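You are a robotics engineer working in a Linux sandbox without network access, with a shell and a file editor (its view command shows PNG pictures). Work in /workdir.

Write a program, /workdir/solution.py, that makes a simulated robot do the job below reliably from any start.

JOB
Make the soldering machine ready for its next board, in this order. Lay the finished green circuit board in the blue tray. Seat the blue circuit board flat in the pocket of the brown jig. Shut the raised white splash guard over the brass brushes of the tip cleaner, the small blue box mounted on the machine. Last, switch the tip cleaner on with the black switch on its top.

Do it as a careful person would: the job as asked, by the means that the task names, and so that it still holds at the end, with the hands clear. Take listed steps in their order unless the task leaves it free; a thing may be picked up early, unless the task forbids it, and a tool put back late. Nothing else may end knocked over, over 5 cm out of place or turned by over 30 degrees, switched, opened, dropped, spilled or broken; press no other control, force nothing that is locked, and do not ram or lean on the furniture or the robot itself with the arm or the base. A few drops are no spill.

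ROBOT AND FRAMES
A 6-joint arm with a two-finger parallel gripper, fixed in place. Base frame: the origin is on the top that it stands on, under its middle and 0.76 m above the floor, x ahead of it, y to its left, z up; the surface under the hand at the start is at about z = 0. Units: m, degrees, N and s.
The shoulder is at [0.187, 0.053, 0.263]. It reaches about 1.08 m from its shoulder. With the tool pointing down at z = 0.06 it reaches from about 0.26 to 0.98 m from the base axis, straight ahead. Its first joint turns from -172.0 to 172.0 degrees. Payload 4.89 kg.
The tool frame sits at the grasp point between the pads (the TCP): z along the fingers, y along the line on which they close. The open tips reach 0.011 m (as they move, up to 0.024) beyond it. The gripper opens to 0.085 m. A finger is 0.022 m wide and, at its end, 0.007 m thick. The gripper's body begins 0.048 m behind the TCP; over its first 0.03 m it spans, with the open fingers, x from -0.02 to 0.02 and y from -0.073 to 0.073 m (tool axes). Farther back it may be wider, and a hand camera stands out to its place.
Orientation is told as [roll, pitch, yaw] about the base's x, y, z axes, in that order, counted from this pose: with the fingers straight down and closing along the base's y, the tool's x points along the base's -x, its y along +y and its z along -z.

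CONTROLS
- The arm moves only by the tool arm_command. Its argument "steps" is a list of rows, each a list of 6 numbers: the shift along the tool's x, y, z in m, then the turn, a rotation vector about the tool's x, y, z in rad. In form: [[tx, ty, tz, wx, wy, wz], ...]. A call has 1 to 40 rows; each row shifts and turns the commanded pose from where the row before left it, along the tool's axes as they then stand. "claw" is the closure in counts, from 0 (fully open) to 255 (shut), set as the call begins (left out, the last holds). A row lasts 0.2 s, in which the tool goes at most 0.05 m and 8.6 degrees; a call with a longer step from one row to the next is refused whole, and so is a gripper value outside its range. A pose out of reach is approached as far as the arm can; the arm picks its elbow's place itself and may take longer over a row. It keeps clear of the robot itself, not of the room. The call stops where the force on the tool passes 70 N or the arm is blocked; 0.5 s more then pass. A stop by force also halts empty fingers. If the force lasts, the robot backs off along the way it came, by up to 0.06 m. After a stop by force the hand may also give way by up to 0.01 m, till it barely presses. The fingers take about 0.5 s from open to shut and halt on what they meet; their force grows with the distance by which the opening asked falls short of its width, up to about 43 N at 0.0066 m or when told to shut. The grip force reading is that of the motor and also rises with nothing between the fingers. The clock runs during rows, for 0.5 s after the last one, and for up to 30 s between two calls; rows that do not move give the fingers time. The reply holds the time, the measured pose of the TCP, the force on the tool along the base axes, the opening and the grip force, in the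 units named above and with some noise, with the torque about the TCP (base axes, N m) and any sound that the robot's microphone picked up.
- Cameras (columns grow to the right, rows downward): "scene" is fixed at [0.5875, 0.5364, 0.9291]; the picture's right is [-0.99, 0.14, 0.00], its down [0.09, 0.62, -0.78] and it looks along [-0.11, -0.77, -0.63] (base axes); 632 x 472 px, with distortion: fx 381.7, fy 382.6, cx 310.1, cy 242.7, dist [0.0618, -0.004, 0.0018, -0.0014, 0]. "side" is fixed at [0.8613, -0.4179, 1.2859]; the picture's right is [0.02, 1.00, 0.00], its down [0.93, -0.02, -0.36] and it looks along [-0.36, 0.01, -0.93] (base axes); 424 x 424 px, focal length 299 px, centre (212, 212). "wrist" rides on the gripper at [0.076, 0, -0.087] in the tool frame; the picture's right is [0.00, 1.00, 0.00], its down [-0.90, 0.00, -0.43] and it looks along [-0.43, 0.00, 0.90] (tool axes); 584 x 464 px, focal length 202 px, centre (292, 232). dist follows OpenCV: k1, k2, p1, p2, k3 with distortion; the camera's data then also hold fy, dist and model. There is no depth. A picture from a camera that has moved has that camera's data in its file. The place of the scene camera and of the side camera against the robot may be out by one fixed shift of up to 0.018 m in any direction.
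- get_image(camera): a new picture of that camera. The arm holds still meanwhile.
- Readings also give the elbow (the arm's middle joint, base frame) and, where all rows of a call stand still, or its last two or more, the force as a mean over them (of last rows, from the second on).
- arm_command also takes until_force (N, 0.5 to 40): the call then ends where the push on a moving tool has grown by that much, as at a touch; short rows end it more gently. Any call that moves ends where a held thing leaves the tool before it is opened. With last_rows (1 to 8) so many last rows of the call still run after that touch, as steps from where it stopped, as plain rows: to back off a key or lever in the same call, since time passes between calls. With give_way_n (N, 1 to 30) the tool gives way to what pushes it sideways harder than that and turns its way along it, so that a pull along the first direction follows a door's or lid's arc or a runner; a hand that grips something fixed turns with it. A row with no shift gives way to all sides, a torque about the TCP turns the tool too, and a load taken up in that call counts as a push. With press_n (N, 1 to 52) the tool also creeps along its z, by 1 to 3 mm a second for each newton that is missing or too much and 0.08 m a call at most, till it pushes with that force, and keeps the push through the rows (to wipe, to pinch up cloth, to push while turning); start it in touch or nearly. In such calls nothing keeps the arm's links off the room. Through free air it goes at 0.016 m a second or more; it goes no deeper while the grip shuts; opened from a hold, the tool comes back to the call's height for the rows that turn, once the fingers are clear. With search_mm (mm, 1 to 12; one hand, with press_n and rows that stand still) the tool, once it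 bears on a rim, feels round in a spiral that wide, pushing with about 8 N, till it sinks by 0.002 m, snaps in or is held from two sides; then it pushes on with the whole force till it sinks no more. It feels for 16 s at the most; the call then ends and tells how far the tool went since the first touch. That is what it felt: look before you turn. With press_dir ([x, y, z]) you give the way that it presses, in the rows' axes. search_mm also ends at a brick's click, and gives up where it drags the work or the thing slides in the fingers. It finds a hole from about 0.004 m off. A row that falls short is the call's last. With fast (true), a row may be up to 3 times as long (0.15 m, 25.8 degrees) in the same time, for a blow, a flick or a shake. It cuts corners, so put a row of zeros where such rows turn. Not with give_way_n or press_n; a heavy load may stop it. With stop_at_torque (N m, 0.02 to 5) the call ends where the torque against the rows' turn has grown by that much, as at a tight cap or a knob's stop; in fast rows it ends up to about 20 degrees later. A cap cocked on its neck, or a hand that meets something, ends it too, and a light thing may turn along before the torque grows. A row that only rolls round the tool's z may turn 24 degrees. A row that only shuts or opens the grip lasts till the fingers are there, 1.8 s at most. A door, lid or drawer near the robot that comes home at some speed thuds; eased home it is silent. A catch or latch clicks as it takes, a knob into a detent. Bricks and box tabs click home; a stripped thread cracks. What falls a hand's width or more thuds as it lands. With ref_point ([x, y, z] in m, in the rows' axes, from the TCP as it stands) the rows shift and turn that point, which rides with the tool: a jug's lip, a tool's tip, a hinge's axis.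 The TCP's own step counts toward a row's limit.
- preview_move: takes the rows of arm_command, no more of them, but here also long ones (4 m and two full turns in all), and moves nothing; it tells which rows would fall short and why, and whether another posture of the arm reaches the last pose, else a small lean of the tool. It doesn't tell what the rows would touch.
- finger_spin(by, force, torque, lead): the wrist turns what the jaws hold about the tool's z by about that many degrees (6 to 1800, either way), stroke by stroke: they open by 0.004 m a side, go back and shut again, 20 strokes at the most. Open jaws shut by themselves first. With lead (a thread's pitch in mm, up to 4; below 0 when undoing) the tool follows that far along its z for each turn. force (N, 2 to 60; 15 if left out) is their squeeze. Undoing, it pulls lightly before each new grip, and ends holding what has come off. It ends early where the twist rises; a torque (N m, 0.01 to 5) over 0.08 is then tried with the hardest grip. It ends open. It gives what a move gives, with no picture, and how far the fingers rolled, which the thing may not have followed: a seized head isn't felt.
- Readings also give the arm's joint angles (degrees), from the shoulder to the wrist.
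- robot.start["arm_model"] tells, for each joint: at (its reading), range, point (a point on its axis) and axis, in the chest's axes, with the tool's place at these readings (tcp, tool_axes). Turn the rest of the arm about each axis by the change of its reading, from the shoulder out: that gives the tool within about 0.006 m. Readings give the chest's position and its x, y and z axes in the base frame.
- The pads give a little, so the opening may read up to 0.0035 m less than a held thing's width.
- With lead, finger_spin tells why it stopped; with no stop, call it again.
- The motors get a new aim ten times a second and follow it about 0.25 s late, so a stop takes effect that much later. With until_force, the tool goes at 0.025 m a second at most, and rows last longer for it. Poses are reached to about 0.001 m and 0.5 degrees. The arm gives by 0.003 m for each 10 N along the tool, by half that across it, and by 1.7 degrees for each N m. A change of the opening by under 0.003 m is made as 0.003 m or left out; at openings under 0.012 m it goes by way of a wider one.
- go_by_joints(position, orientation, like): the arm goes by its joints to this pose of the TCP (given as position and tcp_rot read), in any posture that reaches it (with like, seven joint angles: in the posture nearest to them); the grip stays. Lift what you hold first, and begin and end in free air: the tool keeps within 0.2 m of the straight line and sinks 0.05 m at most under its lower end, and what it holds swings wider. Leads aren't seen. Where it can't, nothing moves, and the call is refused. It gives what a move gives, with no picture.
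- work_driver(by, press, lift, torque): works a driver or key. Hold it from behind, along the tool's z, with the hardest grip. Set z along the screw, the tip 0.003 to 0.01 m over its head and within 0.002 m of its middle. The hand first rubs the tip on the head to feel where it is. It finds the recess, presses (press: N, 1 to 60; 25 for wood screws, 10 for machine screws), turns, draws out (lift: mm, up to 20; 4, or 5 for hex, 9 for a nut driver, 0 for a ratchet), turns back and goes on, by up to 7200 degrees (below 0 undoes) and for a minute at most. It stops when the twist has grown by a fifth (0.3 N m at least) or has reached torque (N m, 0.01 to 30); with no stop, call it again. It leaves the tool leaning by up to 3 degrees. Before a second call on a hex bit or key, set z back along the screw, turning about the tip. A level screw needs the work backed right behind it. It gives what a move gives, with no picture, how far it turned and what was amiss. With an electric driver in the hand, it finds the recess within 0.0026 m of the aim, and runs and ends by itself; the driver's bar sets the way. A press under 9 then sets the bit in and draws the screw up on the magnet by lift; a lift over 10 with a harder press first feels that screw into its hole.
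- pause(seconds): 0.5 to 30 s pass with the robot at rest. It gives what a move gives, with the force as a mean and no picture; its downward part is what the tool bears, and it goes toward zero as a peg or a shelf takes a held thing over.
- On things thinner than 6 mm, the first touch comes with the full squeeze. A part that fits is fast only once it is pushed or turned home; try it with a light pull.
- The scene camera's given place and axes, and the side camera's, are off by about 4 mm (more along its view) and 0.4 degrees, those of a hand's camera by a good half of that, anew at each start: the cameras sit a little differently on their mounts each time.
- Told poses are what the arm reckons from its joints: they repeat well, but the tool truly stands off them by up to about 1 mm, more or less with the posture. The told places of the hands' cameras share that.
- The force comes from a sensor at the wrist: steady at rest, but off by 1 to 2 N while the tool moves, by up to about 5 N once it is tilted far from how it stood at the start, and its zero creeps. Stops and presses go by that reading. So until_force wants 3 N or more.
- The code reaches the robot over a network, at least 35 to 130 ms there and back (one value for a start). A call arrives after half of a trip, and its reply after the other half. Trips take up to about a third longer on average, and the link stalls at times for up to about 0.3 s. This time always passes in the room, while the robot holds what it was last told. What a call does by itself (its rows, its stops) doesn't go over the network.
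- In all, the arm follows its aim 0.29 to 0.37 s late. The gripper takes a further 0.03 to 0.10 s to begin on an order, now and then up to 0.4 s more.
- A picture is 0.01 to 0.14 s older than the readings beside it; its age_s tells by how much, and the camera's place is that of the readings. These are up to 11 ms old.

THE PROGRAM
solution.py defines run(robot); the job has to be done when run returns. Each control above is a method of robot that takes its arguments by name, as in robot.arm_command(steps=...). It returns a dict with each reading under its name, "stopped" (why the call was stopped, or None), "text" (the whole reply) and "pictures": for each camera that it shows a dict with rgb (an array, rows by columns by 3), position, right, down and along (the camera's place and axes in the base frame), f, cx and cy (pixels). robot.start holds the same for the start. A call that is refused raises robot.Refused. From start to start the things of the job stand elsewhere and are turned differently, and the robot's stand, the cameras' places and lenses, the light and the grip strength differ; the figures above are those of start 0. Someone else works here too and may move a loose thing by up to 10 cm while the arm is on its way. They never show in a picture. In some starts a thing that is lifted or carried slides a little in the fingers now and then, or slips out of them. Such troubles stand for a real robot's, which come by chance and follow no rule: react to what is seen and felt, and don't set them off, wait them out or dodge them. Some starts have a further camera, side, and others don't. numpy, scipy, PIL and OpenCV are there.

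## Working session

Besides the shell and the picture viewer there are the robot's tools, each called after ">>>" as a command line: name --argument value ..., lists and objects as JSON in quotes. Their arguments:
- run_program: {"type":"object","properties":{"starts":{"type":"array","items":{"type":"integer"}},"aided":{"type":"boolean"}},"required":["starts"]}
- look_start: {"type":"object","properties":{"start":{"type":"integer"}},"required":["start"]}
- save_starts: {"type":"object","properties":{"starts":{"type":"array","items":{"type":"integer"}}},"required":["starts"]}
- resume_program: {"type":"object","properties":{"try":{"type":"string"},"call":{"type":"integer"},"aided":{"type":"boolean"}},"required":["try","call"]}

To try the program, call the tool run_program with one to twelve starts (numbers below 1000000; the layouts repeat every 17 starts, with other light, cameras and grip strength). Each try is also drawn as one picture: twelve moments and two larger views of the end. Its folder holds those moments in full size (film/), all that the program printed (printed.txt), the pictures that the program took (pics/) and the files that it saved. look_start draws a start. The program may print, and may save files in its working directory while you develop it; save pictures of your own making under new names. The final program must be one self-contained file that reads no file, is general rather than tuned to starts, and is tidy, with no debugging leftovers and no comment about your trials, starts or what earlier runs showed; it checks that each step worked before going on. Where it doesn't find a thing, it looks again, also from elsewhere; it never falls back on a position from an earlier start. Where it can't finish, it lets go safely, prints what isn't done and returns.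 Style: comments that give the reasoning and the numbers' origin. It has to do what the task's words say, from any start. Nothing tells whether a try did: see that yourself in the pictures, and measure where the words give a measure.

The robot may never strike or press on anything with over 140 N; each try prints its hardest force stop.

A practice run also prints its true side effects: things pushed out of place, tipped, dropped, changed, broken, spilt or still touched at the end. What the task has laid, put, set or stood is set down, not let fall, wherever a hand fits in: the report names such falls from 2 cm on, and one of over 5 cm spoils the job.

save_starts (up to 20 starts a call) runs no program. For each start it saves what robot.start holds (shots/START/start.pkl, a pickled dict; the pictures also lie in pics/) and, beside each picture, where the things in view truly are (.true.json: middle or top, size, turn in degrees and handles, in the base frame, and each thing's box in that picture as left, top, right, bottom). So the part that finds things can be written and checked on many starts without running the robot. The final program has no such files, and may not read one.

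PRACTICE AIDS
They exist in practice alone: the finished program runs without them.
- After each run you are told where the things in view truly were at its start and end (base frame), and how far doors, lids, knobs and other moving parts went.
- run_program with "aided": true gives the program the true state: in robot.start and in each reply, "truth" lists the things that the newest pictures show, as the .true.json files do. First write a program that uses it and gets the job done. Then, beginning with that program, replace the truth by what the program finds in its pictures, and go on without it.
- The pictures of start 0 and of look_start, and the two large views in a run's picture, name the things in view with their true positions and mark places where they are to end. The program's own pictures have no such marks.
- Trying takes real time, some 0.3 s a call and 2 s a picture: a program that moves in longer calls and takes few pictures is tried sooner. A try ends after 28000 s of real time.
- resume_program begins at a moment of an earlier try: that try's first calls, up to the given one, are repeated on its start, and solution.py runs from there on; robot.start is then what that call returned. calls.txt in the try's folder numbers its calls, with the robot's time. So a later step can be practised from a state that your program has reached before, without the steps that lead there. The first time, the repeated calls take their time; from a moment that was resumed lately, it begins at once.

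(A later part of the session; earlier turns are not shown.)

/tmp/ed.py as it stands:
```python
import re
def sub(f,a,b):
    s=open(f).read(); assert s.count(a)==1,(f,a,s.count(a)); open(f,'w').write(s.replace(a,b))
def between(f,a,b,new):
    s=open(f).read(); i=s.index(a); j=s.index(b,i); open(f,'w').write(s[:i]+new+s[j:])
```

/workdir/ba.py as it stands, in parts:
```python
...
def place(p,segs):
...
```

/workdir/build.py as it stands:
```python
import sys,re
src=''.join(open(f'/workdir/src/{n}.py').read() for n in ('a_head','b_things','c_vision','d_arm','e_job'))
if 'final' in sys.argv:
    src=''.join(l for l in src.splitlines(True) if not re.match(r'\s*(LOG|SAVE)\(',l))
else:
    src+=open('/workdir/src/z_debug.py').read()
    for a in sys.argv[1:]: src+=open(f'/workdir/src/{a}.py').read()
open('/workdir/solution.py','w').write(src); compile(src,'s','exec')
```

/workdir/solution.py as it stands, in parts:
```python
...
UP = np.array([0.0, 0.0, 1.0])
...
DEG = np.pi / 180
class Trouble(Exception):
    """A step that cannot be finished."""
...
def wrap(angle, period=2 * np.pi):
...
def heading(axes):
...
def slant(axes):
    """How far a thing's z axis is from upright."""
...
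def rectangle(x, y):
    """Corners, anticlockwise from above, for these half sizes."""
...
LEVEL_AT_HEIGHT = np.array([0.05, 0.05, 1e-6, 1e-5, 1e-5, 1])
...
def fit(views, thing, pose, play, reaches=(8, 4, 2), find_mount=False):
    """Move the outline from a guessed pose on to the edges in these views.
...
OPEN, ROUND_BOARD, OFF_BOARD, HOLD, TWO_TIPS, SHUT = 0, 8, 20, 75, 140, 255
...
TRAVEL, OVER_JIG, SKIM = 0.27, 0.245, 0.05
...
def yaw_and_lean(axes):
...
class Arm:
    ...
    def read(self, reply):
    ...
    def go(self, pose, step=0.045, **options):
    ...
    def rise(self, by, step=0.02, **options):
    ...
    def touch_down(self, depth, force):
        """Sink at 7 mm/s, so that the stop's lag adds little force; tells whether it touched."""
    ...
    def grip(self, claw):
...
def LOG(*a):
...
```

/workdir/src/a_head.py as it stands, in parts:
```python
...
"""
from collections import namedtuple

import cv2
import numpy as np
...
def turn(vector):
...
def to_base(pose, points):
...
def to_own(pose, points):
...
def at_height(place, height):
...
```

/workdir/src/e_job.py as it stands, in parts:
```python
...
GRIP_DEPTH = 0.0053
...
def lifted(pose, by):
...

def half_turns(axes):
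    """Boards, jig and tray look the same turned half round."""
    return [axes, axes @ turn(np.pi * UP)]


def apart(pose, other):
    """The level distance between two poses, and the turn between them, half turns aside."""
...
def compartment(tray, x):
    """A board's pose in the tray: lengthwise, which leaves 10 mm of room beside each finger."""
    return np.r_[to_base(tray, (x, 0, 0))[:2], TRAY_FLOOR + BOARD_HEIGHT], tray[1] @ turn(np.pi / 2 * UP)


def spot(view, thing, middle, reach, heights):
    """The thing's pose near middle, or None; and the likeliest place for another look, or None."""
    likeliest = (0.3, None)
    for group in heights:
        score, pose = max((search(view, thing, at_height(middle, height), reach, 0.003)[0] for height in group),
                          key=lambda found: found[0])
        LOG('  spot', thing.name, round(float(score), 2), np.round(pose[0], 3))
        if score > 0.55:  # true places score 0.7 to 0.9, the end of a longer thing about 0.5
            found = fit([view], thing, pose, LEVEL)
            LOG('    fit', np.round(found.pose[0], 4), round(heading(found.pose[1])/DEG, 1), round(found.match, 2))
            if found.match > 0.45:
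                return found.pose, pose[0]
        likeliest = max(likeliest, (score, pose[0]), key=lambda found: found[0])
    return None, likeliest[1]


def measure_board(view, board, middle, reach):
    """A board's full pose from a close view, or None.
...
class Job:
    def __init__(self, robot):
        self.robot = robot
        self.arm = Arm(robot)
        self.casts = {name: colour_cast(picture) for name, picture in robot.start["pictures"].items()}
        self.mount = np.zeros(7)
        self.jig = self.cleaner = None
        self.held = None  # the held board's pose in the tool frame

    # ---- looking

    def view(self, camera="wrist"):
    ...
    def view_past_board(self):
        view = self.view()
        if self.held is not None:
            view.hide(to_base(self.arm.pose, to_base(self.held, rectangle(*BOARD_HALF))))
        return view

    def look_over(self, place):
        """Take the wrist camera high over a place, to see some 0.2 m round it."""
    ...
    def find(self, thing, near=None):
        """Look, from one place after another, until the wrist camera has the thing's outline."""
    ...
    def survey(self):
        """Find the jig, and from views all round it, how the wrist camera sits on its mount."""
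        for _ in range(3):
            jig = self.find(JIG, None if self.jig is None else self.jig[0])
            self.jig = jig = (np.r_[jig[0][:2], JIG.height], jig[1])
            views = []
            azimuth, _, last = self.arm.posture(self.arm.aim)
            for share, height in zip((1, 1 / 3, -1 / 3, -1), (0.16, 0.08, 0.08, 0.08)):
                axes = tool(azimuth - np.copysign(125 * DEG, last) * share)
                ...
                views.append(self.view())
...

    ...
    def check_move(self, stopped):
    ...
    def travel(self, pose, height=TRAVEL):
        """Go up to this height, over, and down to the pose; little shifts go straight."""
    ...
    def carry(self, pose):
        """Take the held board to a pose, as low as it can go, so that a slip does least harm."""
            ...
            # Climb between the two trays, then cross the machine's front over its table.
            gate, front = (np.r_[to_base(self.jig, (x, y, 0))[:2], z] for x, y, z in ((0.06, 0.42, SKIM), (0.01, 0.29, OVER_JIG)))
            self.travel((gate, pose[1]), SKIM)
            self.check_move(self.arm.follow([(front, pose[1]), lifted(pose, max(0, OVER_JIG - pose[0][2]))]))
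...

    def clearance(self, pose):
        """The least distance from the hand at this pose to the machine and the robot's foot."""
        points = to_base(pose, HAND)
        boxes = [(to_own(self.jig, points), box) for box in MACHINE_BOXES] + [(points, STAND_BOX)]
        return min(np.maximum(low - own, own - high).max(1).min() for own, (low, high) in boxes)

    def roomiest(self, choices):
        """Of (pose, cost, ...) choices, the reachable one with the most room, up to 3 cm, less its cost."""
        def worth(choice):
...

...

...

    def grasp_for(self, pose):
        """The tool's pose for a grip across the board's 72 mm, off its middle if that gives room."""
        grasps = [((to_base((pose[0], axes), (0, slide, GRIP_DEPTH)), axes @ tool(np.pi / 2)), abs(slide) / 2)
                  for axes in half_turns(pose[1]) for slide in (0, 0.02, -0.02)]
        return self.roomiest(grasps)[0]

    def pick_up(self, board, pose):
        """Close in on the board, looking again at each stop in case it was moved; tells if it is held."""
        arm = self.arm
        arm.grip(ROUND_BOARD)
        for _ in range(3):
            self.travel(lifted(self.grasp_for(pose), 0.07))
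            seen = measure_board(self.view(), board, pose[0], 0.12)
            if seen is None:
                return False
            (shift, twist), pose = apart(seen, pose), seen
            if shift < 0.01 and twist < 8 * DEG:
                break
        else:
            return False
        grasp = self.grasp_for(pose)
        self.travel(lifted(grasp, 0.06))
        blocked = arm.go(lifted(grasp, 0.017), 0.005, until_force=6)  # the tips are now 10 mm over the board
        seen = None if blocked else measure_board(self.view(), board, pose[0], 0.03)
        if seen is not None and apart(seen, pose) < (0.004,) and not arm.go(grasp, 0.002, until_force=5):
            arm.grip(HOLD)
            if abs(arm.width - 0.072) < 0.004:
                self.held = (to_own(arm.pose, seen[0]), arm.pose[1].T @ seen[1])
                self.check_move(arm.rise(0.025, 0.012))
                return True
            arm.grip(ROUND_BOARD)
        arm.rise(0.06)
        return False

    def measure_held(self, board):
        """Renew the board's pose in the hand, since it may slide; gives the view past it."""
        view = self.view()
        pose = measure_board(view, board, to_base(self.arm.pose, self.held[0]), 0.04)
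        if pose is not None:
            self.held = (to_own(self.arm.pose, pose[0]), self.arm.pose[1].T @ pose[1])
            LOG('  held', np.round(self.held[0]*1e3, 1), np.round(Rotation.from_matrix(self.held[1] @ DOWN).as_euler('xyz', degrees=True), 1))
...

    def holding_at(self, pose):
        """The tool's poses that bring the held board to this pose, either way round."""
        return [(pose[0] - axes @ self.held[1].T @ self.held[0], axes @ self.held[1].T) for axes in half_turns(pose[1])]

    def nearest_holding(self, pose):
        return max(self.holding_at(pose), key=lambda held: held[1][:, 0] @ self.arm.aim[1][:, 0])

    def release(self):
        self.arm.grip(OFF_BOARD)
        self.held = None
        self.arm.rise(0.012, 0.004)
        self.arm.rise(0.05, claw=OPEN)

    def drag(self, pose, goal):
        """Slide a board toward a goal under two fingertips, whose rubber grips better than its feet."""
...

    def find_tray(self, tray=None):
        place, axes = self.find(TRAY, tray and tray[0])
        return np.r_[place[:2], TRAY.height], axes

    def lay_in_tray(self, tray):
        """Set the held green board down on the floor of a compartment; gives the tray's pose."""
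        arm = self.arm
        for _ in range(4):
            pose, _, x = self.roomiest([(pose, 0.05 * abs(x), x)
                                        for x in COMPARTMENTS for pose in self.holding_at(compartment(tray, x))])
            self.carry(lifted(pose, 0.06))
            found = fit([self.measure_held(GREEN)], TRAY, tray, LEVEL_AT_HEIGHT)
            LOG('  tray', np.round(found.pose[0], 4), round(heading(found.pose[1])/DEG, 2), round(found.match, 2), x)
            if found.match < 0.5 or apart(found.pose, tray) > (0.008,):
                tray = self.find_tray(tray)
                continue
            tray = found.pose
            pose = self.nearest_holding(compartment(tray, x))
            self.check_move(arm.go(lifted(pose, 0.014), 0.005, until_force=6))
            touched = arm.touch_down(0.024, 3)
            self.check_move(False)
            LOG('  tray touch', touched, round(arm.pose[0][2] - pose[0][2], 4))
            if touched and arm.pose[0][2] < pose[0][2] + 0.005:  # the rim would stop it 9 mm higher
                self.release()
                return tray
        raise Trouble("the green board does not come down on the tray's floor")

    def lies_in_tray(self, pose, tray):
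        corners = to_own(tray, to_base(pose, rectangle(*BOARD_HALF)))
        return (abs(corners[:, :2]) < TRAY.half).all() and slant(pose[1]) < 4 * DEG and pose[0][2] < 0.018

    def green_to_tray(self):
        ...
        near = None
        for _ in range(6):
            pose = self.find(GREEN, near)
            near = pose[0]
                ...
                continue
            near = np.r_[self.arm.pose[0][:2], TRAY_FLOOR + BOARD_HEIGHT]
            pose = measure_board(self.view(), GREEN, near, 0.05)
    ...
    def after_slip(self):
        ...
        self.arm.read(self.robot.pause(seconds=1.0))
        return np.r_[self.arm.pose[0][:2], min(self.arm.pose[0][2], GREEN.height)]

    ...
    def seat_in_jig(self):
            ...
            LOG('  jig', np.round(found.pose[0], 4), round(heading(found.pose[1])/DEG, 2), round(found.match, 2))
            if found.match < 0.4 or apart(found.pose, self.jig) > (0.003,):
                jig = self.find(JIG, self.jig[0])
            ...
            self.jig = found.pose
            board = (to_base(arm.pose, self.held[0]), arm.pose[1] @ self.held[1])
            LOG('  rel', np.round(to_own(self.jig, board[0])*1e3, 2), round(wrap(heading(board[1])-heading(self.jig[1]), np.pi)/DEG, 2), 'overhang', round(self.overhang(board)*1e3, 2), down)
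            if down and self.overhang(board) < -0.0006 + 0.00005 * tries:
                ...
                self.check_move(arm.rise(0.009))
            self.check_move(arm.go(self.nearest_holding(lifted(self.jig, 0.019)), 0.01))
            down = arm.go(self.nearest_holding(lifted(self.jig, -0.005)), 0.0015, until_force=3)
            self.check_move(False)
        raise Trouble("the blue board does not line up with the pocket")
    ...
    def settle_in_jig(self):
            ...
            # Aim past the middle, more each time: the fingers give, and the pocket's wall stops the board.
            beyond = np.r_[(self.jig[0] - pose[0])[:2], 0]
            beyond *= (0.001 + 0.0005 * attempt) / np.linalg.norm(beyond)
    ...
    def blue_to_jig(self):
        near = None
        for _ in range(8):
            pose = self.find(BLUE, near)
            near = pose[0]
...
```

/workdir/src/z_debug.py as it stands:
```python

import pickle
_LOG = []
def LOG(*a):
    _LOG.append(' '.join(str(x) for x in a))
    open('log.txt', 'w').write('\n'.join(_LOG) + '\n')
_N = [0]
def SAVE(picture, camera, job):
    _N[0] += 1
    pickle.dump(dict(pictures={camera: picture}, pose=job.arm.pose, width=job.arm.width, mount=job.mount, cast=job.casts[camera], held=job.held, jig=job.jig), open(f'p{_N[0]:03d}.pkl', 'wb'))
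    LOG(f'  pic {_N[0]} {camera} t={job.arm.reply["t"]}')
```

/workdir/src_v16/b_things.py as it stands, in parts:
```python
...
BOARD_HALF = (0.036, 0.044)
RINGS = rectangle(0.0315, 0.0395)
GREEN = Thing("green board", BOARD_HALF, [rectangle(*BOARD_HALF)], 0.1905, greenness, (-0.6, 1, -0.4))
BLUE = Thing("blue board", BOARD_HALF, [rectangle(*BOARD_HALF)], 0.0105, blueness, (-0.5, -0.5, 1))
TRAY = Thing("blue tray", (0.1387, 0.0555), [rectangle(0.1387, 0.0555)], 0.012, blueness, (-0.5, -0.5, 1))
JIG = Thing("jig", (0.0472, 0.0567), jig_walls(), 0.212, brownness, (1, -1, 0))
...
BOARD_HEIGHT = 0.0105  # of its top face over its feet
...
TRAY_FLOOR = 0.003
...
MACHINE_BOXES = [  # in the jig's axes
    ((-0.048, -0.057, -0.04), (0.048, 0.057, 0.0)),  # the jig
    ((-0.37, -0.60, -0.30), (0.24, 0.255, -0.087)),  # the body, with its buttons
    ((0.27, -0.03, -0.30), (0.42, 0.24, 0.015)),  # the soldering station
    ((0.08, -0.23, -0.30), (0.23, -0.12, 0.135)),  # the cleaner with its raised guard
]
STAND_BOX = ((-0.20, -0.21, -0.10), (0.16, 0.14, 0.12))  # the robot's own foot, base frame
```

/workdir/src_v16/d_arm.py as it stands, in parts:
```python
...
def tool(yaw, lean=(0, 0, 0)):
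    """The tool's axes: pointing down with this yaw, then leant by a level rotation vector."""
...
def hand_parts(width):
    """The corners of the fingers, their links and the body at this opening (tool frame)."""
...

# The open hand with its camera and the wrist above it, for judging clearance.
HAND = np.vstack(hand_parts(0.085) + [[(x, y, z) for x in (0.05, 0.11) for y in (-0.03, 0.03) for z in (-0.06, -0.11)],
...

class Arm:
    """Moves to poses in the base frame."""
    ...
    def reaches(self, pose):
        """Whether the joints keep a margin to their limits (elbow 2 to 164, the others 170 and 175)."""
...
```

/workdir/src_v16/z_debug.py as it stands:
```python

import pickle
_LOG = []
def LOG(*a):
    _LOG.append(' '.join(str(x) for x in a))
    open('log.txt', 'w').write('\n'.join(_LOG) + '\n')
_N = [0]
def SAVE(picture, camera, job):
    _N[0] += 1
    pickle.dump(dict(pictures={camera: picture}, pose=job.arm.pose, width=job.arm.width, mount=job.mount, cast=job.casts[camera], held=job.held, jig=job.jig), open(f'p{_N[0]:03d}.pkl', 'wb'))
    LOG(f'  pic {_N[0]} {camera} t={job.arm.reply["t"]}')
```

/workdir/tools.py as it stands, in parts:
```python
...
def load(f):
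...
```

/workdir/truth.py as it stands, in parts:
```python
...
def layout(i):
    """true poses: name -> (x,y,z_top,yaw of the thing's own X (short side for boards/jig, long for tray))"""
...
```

View /workdir/v/a.png

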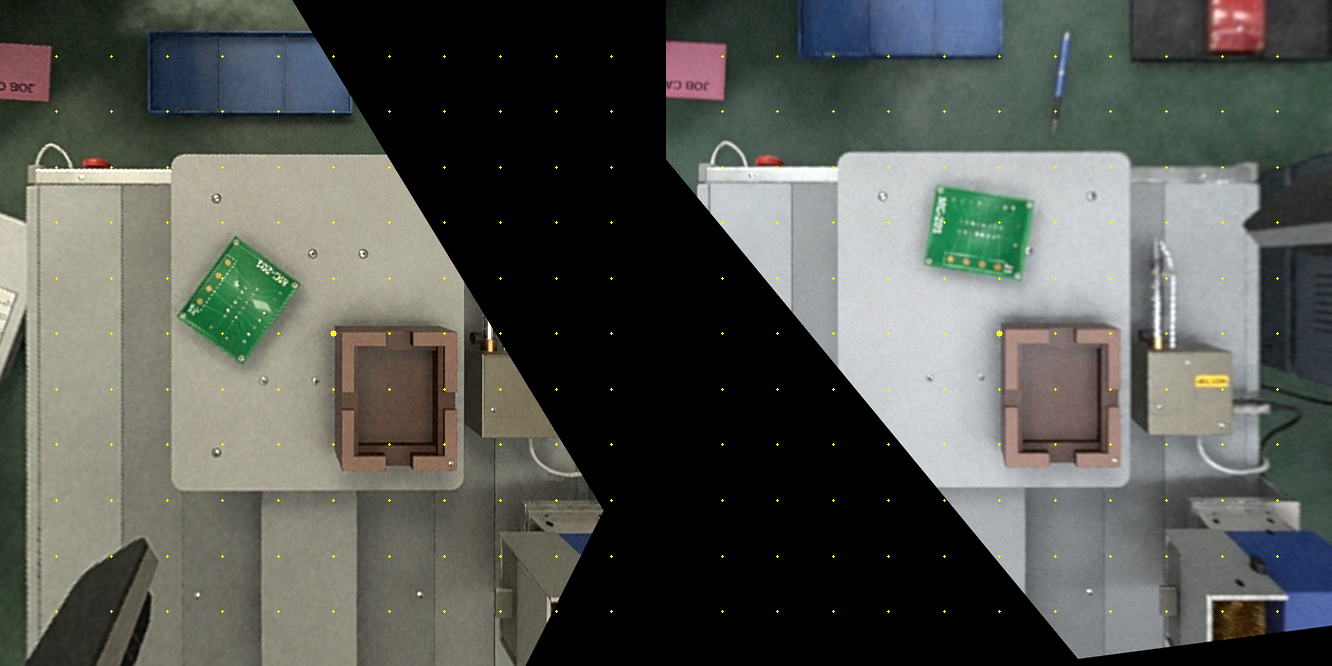

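```bash
cd /workdir && cat > /tmp/e2.py <<'EOF'
import sys; sys.path.insert(0,'/tmp')
from ed import *
import os; os.chdir('/workdir/src')
sub('b_things.py','''    ((-0.37, -0.60, -0.30), (0.24''','''    ((-0.195, -0.09, -0.09), (0.068, 0.21, -0.032)),  # the table
    ((-0.37, -0.60, -0.30), (0.24''')
between('d_arm.py','# The open hand with its camera','class Arm','''def hand_points(width):
    """Points all through the hand, its camera and the wrist above it, for judging clearance."""
    camera = [(x, y, z) for x in (0.05, 0.11) for y in (-0.03, 0.03) for z in (-0.06, -0.11)]
    wrist = [(x, y, z) for x in (-0.05, 0.05) for y in (-0.05, 0.05) for z in (-0.14, -0.2)]
    return np.vstack([np.linspace(a, b, 7) for part in hand_parts(width) + [camera, wrist]
                      for a, b in combinations(part, 2)])


OPEN_HAND = hand_points(0.085)


''')
sub('a_head.py','from collections import namedtuple\n','from collections import namedtuple\nfrom itertools import combinations\n')
between('e_job.py','    def clearance','    def roomiest','''    def clearance(self, pose):
        """The least distance from the open hand to what stands higher than its fingertips."""
        points = to_base(pose, OPEN_HAND)
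        boxes = [(to_own(self.jig, points), box) for box in MACHINE_BOXES] + [(points, STAND_BOX)]
        return min((np.maximum(low - own, own - high).max(1).min()
                    for own, (low, high) in boxes if high[2] > own[:, 2].min()), default=1.0)

''')
EOF
python /tmp/e2.py && python build.py && cat > t_clear.py <<'EOF'
import pickle,numpy as np
import solution as S
from truth import layout
S.LOG=lambda *a:None
class R: pass
for i in range(17):
    r=R(); r.start=pickle.load(open(f'shots/{i}/start.pkl','rb')); j=S.Job(r); L=layout(i)
    P=lambda k:(L[k][:3],S.turn(L[k][3]*S.UP))
    j.jig=(P('jig')[0],max(S.half_turns(P('jig')[1]),key=lambda a:a[:,1]@(j.arm.hub-P('jig')[0])))
    o=[]
    for k in ('green','blue'):
        p=P(k); p=(S.at_height(p[0],0.1905 if k=='green' else 0.0105),p[1])
        o.append([[round(min(j.clearance(g),.099)*1e3) if j.arm.reaches(g) else None for g in [(S.to_base((p[0],a),(0,s,0.0053)),a@S.tool(np.pi/2)) for a in S.half_turns(p[1])]] for s in (0,.02,-.02)])
    print(i,o[0],o[1][0])
EOF
python t_clear.py
```

```text
0 [[29, 29], [28, 30], [31, 28]] [None, 99]
1 [[53, 44], [37, 44], [71, 33]] [99, 99]
2 [[74, 44], [54, 44], [93, 43]] [99, 99]
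3 [[27, 31], [40, 17], [13, 42]] [99, 99]
4 [[48, None], [34, None], [64, None]] [99, 99]
5 [[68, 63], [48, 73], [82, 43]] [99, 99]
6 [[44, 57], [44, 39], [34, 76]] [68, None]
7 [[None, 45], [44, 31], [None, 59]] [99, 99]
8 [[22, 22], [22, 22], [22, 23]] [99, None]
9 [[44, 57], [44, 40], [40, 73]] [99, 99]
10 [[15, 15], [14, 29], [33, 13]] [99, 99]
11 [[43, 40], [30, 44], [56, 27]] [99, 99]
12 [[44, 95], [44, 80], [44, 99]] [39, 82]
13 [[42, 40], [28, 44], [62, 23]] [99, 99]
14 [[21, 23], [30, 14], [15, 33]] [99, 99]
15 [[32, 37], [44, 18], [14, 55]] [99, 99]
16 [[15, 11], [4, 30], [35, 4]] [99, 99]
```

```bash
cd /workdir && cat > /tmp/e3.py <<'EOF'
import sys; sys.path.insert(0,'/tmp')
from ed import *
import os; os.chdir('/workdir/src')
f='e_job.py'
sub(f,'''def half_turns(axes):''','''def backed(pose, by):
    return pose[0] - by * pose[1][:, 2], pose[1]


def half_turns(axes):''')
sub(f,'''def spot(view''','''def grips(board, slide=0.0):
    """The two tool poses for a grip across a board's 72 mm, this far along it from its middle."""
    return [(to_base(board, (0, slide, GRIP_DEPTH)), axes @ tool(np.pi / 2)) for axes in half_turns(board[1])]


def spot(view''')
sub(f,'''        self.held = None  # the held board's pose in the tool frame
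''','''        self.held = None  # the held board's pose in the tool frame
        self.blocked = []  # places where the fingers met something beside a board
''')
between(f,'    def grasp_for','    def measure_held','''    def grasp_for(self, pose):
        """The tool's pose for gripping this board, or None if there is no room.

        The middle comes first: held off it, a board that slides will swivel as well.
        """
        for slide in (0, 0.015, -0.015, 0.028, -0.028) if slant(pose[1]) < 30 * DEG else ():
            grasp = self.roomiest([(grip, 0) for grip in grips(pose, slide)])[0]
            if self.clearance(grasp) > 0.006 and all(np.linalg.norm(grasp[0] - at) > 0.008 for at in self.blocked):
                return grasp
        return None

    def make_room(self, pose):
        """Draw a board 3 cm toward where the hand has most room for it."""
        goals = [(pose[0] + 0.03 * turn(way * UP)[0], turn(heading(pose[1]) * UP))
                 for way in np.arange(0, 360, 30) * DEG]
        self.drag(pose, max(goals, key=lambda goal: max(map(self.clearance, grips(goal)))))

    def pick_up(self, board, pose):
        """Close in on the board, looking again at each stop in case it was moved; tells if it is held."""
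        arm = self.arm
        arm.grip(ROUND_BOARD)
        sure = False  # whether two looks in a row agree
        for _ in range(8):
            grasp = self.grasp_for(pose)
            if grasp is None and sure:
                self.make_room(pose)
                return False
            if grasp is None:
                self.travel(self.above(pose, 0.25 - min(pose[0][2], 0.15)))
            else:
                self.travel(backed(grasp, 0.065))
                if sure:
                    arm.go(backed(grasp, 0.017), 0.005, until_force=6)  # the tips are now 10 mm over the board
            seen = measure_board(self.view(), board, pose[0], 0.12)
            if seen is None:
                break
            (shift, twist), pose = apart(seen, pose), seen
            if sure and shift < 0.004 and twist < 5 * DEG and self.close_on(grasp, pose):
                return True
            sure = shift < 0.01 and twist < 8 * DEG
        arm.rise(0.05)
        return False

    def close_on(self, grasp, pose):
        """Go the last way down, grip the board and lift it a little; tells if it is held."""
        arm = self.arm
        if arm.go(grasp, 0.002, until_force=5):
            self.blocked.append(grasp[0])
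        else:
            arm.grip(HOLD)
            if abs(arm.width - 0.072) < 0.004:
                self.held = (to_own(arm.pose, pose[0]), arm.pose[1].T @ pose[1])
                self.check_move(arm.rise(0.025, 0.012))
                return True
            arm.grip(ROUND_BOARD)
        arm.go(backed(arm.aim, 0.03), 0.01)
        return False

''')
between(f,'    def holding_at','    def nearest_holding','''    def holding_at(self, pose):
        """The tool's poses that bring the held board to this pose, either way round.

        The hand leans to level a board that has swivelled, but only so far that its camera stays over the TCP.
        """
        turns = [yaw_and_lean(axes @ self.held[1].T) for axes in half_turns(pose[1])]
        tools = [tool(yaw, lean / max(1, np.linalg.norm(lean) / (25 * DEG))) for yaw, lean in turns]
        return [(pose[0] - axes @ self.held[0], axes) for axes in tools]

    def held_pose(self):
        return to_base(self.arm.pose, self.held[0]), self.arm.pose[1] @ self.held[1]

''')
between(f,'    def drag','    def find_tray','''    def above(self, pose, height):
        """The roomiest upright tool pose this high over a board and square to it, its fingers across it if they can."""
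        return self.roomiest([((pose[0] + height * UP, tool(heading(pose[1]) + quarter * np.pi / 2)), cost)
                              for quarter, cost in enumerate((0.01, 0, 0.01, 0))])[0]

    def drag(self, pose, goal):
        """Slide a board toward a goal under two fingertips, whose rubber grips better than its feet."""
        arm = self.arm
        over = self.above(pose, 0.022)
        if self.clearance(over) < 0:
            raise Trouble("the board lies where the hand cannot get at it")
        arm.grip(TWO_TIPS)
        self.travel(lifted(over, 0.03 + 0.03 * np.sin(slant(pose[1]))))
        if arm.go(lifted(over, 0.012), 0.01, until_force=5) or arm.touch_down(0.022, 3):
            shift = at_height(goal[0] - pose[0], 0)
            twist = turn(wrap(heading(goal[1]) - heading(pose[1]), np.pi) * UP)
            arm.go((arm.aim[0] + shift, twist @ arm.aim[1]), max(np.linalg.norm(shift) / 20, 0.0005), press_n=4)
        arm.rise(0.012, 0.004)
        arm.rise(0.04, claw=OPEN)

''')
between(f,'    def lay_in_tray','    def lies_in_tray','''    def lay_in_tray(self, tray):
        """Set the held green board down on the floor of a compartment; gives the tray's pose."""
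        arm = self.arm
        touches = 0
        for _ in range(6):
            pose, _, x = self.roomiest([(pose, 0.05 * abs(x), x)
                                        for x in COMPARTMENTS for pose in self.holding_at(compartment(tray, x))])
            self.carry(lifted(pose, 0.06))
            found = fit([self.measure_held(GREEN)], TRAY, tray, LEVEL_AT_HEIGHT)
            LOG('  tray', np.round(found.pose[0], 4), round(heading(found.pose[1])/DEG, 2), round(found.match, 2), x)
            if found.match < 0.5 or apart(found.pose, tray)[0] > 0.008:
                tray = self.find_tray(tray)
                continue
            tray = found.pose
            pose = self.nearest_holding(compartment(tray, x))
            touched = arm.go(lifted(pose, 0.014), 0.005, until_force=6) or arm.touch_down(0.024, 3)
            self.check_move(False)
            touches += touched
            gap = to_base(self.held_pose(), rectangle(*BOARD_HALF))[:, 2].min() - BOARD_HEIGHT - TRAY_FLOOR
            LOG('  tray touch', touched, round(gap, 4))
            # The rim would stop it 9 mm over the floor. If it keeps stopping short, it needs a new grip.
            if touched and (gap < 0.005 or touches == 3):
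                self.release()
                return tray
        raise Trouble("the green board does not come down on the tray's floor")

''')
sub(f,'''            board = (to_base(arm.pose, self.held[0]), arm.pose[1] @ self.held[1])
''','''            board = self.held_pose()
''')
sub(f,'''            self.check_move(arm.go(self.nearest_holding(lifted(self.jig, 0.019)), 0.01))
            down = arm.go(self.nearest_holding(lifted(self.jig, -0.005)), 0.0015, until_force=3)
''','''            down = (arm.go(self.nearest_holding(lifted(self.jig, 0.019)), 0.005, until_force=8)
                    or arm.go(self.nearest_holding(lifted(self.jig, -0.005)), 0.0015, until_force=3))
''')
sub(f,'apart(found.pose, self.jig) > (0.003,)','apart(found.pose, self.jig)[0] > 0.003')
sub(f,'measure_board(view, board, to_base(self.arm.pose, self.held[0]), 0.04)','measure_board(view, board, self.held_pose()[0], 0.04)')
s=open(f).read()
s=s.replace('to_base(self.arm.pose, to_base(self.held, rectangle(*BOARD_HALF)))','to_base(self.held_pose(), BOARD_CORNERS)')
s=s.replace('rectangle(*BOARD_HALF)','BOARD_CORNERS')
s=s.replace('np.r_[jig[0][:2], JIG.height]','at_height(jig[0], JIG.height)').replace('np.r_[place[:2], TRAY.height]','at_height(place, TRAY.height)')
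s=s.replace('np.r_[to_base(tray, (x, 0, 0))[:2], TRAY_FLOOR + BOARD_HEIGHT]','at_height(to_base(tray, (x, 0, 0)), TRAY_FLOOR + BOARD_HEIGHT)')
s=s.replace('np.r_[self.arm.pose[0][:2], TRAY_FLOOR + BOARD_HEIGHT]','at_height(self.arm.pose[0], TRAY_FLOOR + BOARD_HEIGHT)')
s=s.replace('np.r_[self.arm.pose[0][:2], min(self.arm.pose[0][2], GREEN.height)]','at_height(self.arm.pose[0], min(self.arm.pose[0][2], GREEN.height))')
s=s.replace('np.r_[(self.jig[0] - pose[0])[:2], 0]','at_height(self.jig[0] - pose[0], 0)')
s=s.replace('''            gate, front = (np.r_[to_base(self.jig, (x, y, 0))[:2], z] for x, y, z in ((0.06, 0.42, SKIM), (0.01, 0.29, OVER_JIG)))
''','''            gate = at_height(to_base(self.jig, (0.06, 0.42, 0)), SKIM)
            front = at_height(to_base(self.jig, (0.01, 0.29, 0)), OVER_JIG)
''')
s=s.replace('''        for _ in range(6):
            pose = self.find(GREEN''','''        for _ in range(10):
            pose = self.find(GREEN''').replace('''        for _ in range(8):
            pose = self.find(BLUE''','''        for _ in range(10):
            pose = self.find(BLUE''')
open(f,'w').write(s)
sub('b_things.py','''RINGS = rect''','''BOARD_CORNERS = rectangle(*BOARD_HALF)
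RINGS = rect''')
s=open('b_things.py').read().replace('[rectangle(*BOARD_HALF)]','[BOARD_CORNERS]'); open('b_things.py','w').write(s)
EOF
python /tmp/e3.py && python build.py && python -m pyflakes solution.py 2>&1 | head
```

```text
python3.13: No module named pyflakes
```

```bash
cd /workdir && cat > /tmp/e4.py <<'EOF'
import sys; sys.path.insert(0,'/tmp')
from ed import *
import os; os.chdir('/workdir/src')
f='e_job.py'
between(f,'''            if grasp is None:
                self.travel(self.above''','''            if seen is None:
                break''','''            if grasp is not None:
                self.travel(backed(grasp, 0.065))
                if sure:
                    arm.go(backed(grasp, 0.017), 0.005, until_force=6)  # the tips are now 10 mm over the board
            seen = measure_board(self.look_over(pose[0]) if grasp is None else self.view(), board, pose[0], 0.12)
''')
between(f,'    def above','    def drag','')
sub(f,'''        over = self.above(pose, 0.022)
''','''        over = self.roomiest([((pose[0] + 0.022 * UP, tool(heading(pose[1]) + quarter * np.pi / 2)), cost)
                              for quarter, cost in enumerate((0.01, 0, 0.01, 0))])[0]  # across the board, if it can
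''')
sub(f,'''to what stands higher than its fingertips."""''','''to what stands 1 cm or more higher than its fingertips."""''')
sub(f,'if high[2] > own[:, 2].min())','if high[2] > own[:, 2].min() + 0.01)')
EOF
python /tmp/e4.py && python build.py && python t_clear.py | head -3
```

```text
0 [[29, 29], [28, 30], [31, 28]] [None, 99]
1 [[53, 44], [37, 44], [71, 33]] [99, 99]
2 [[74, 44], [54, 44], [93, 43]] [99, 99]
```

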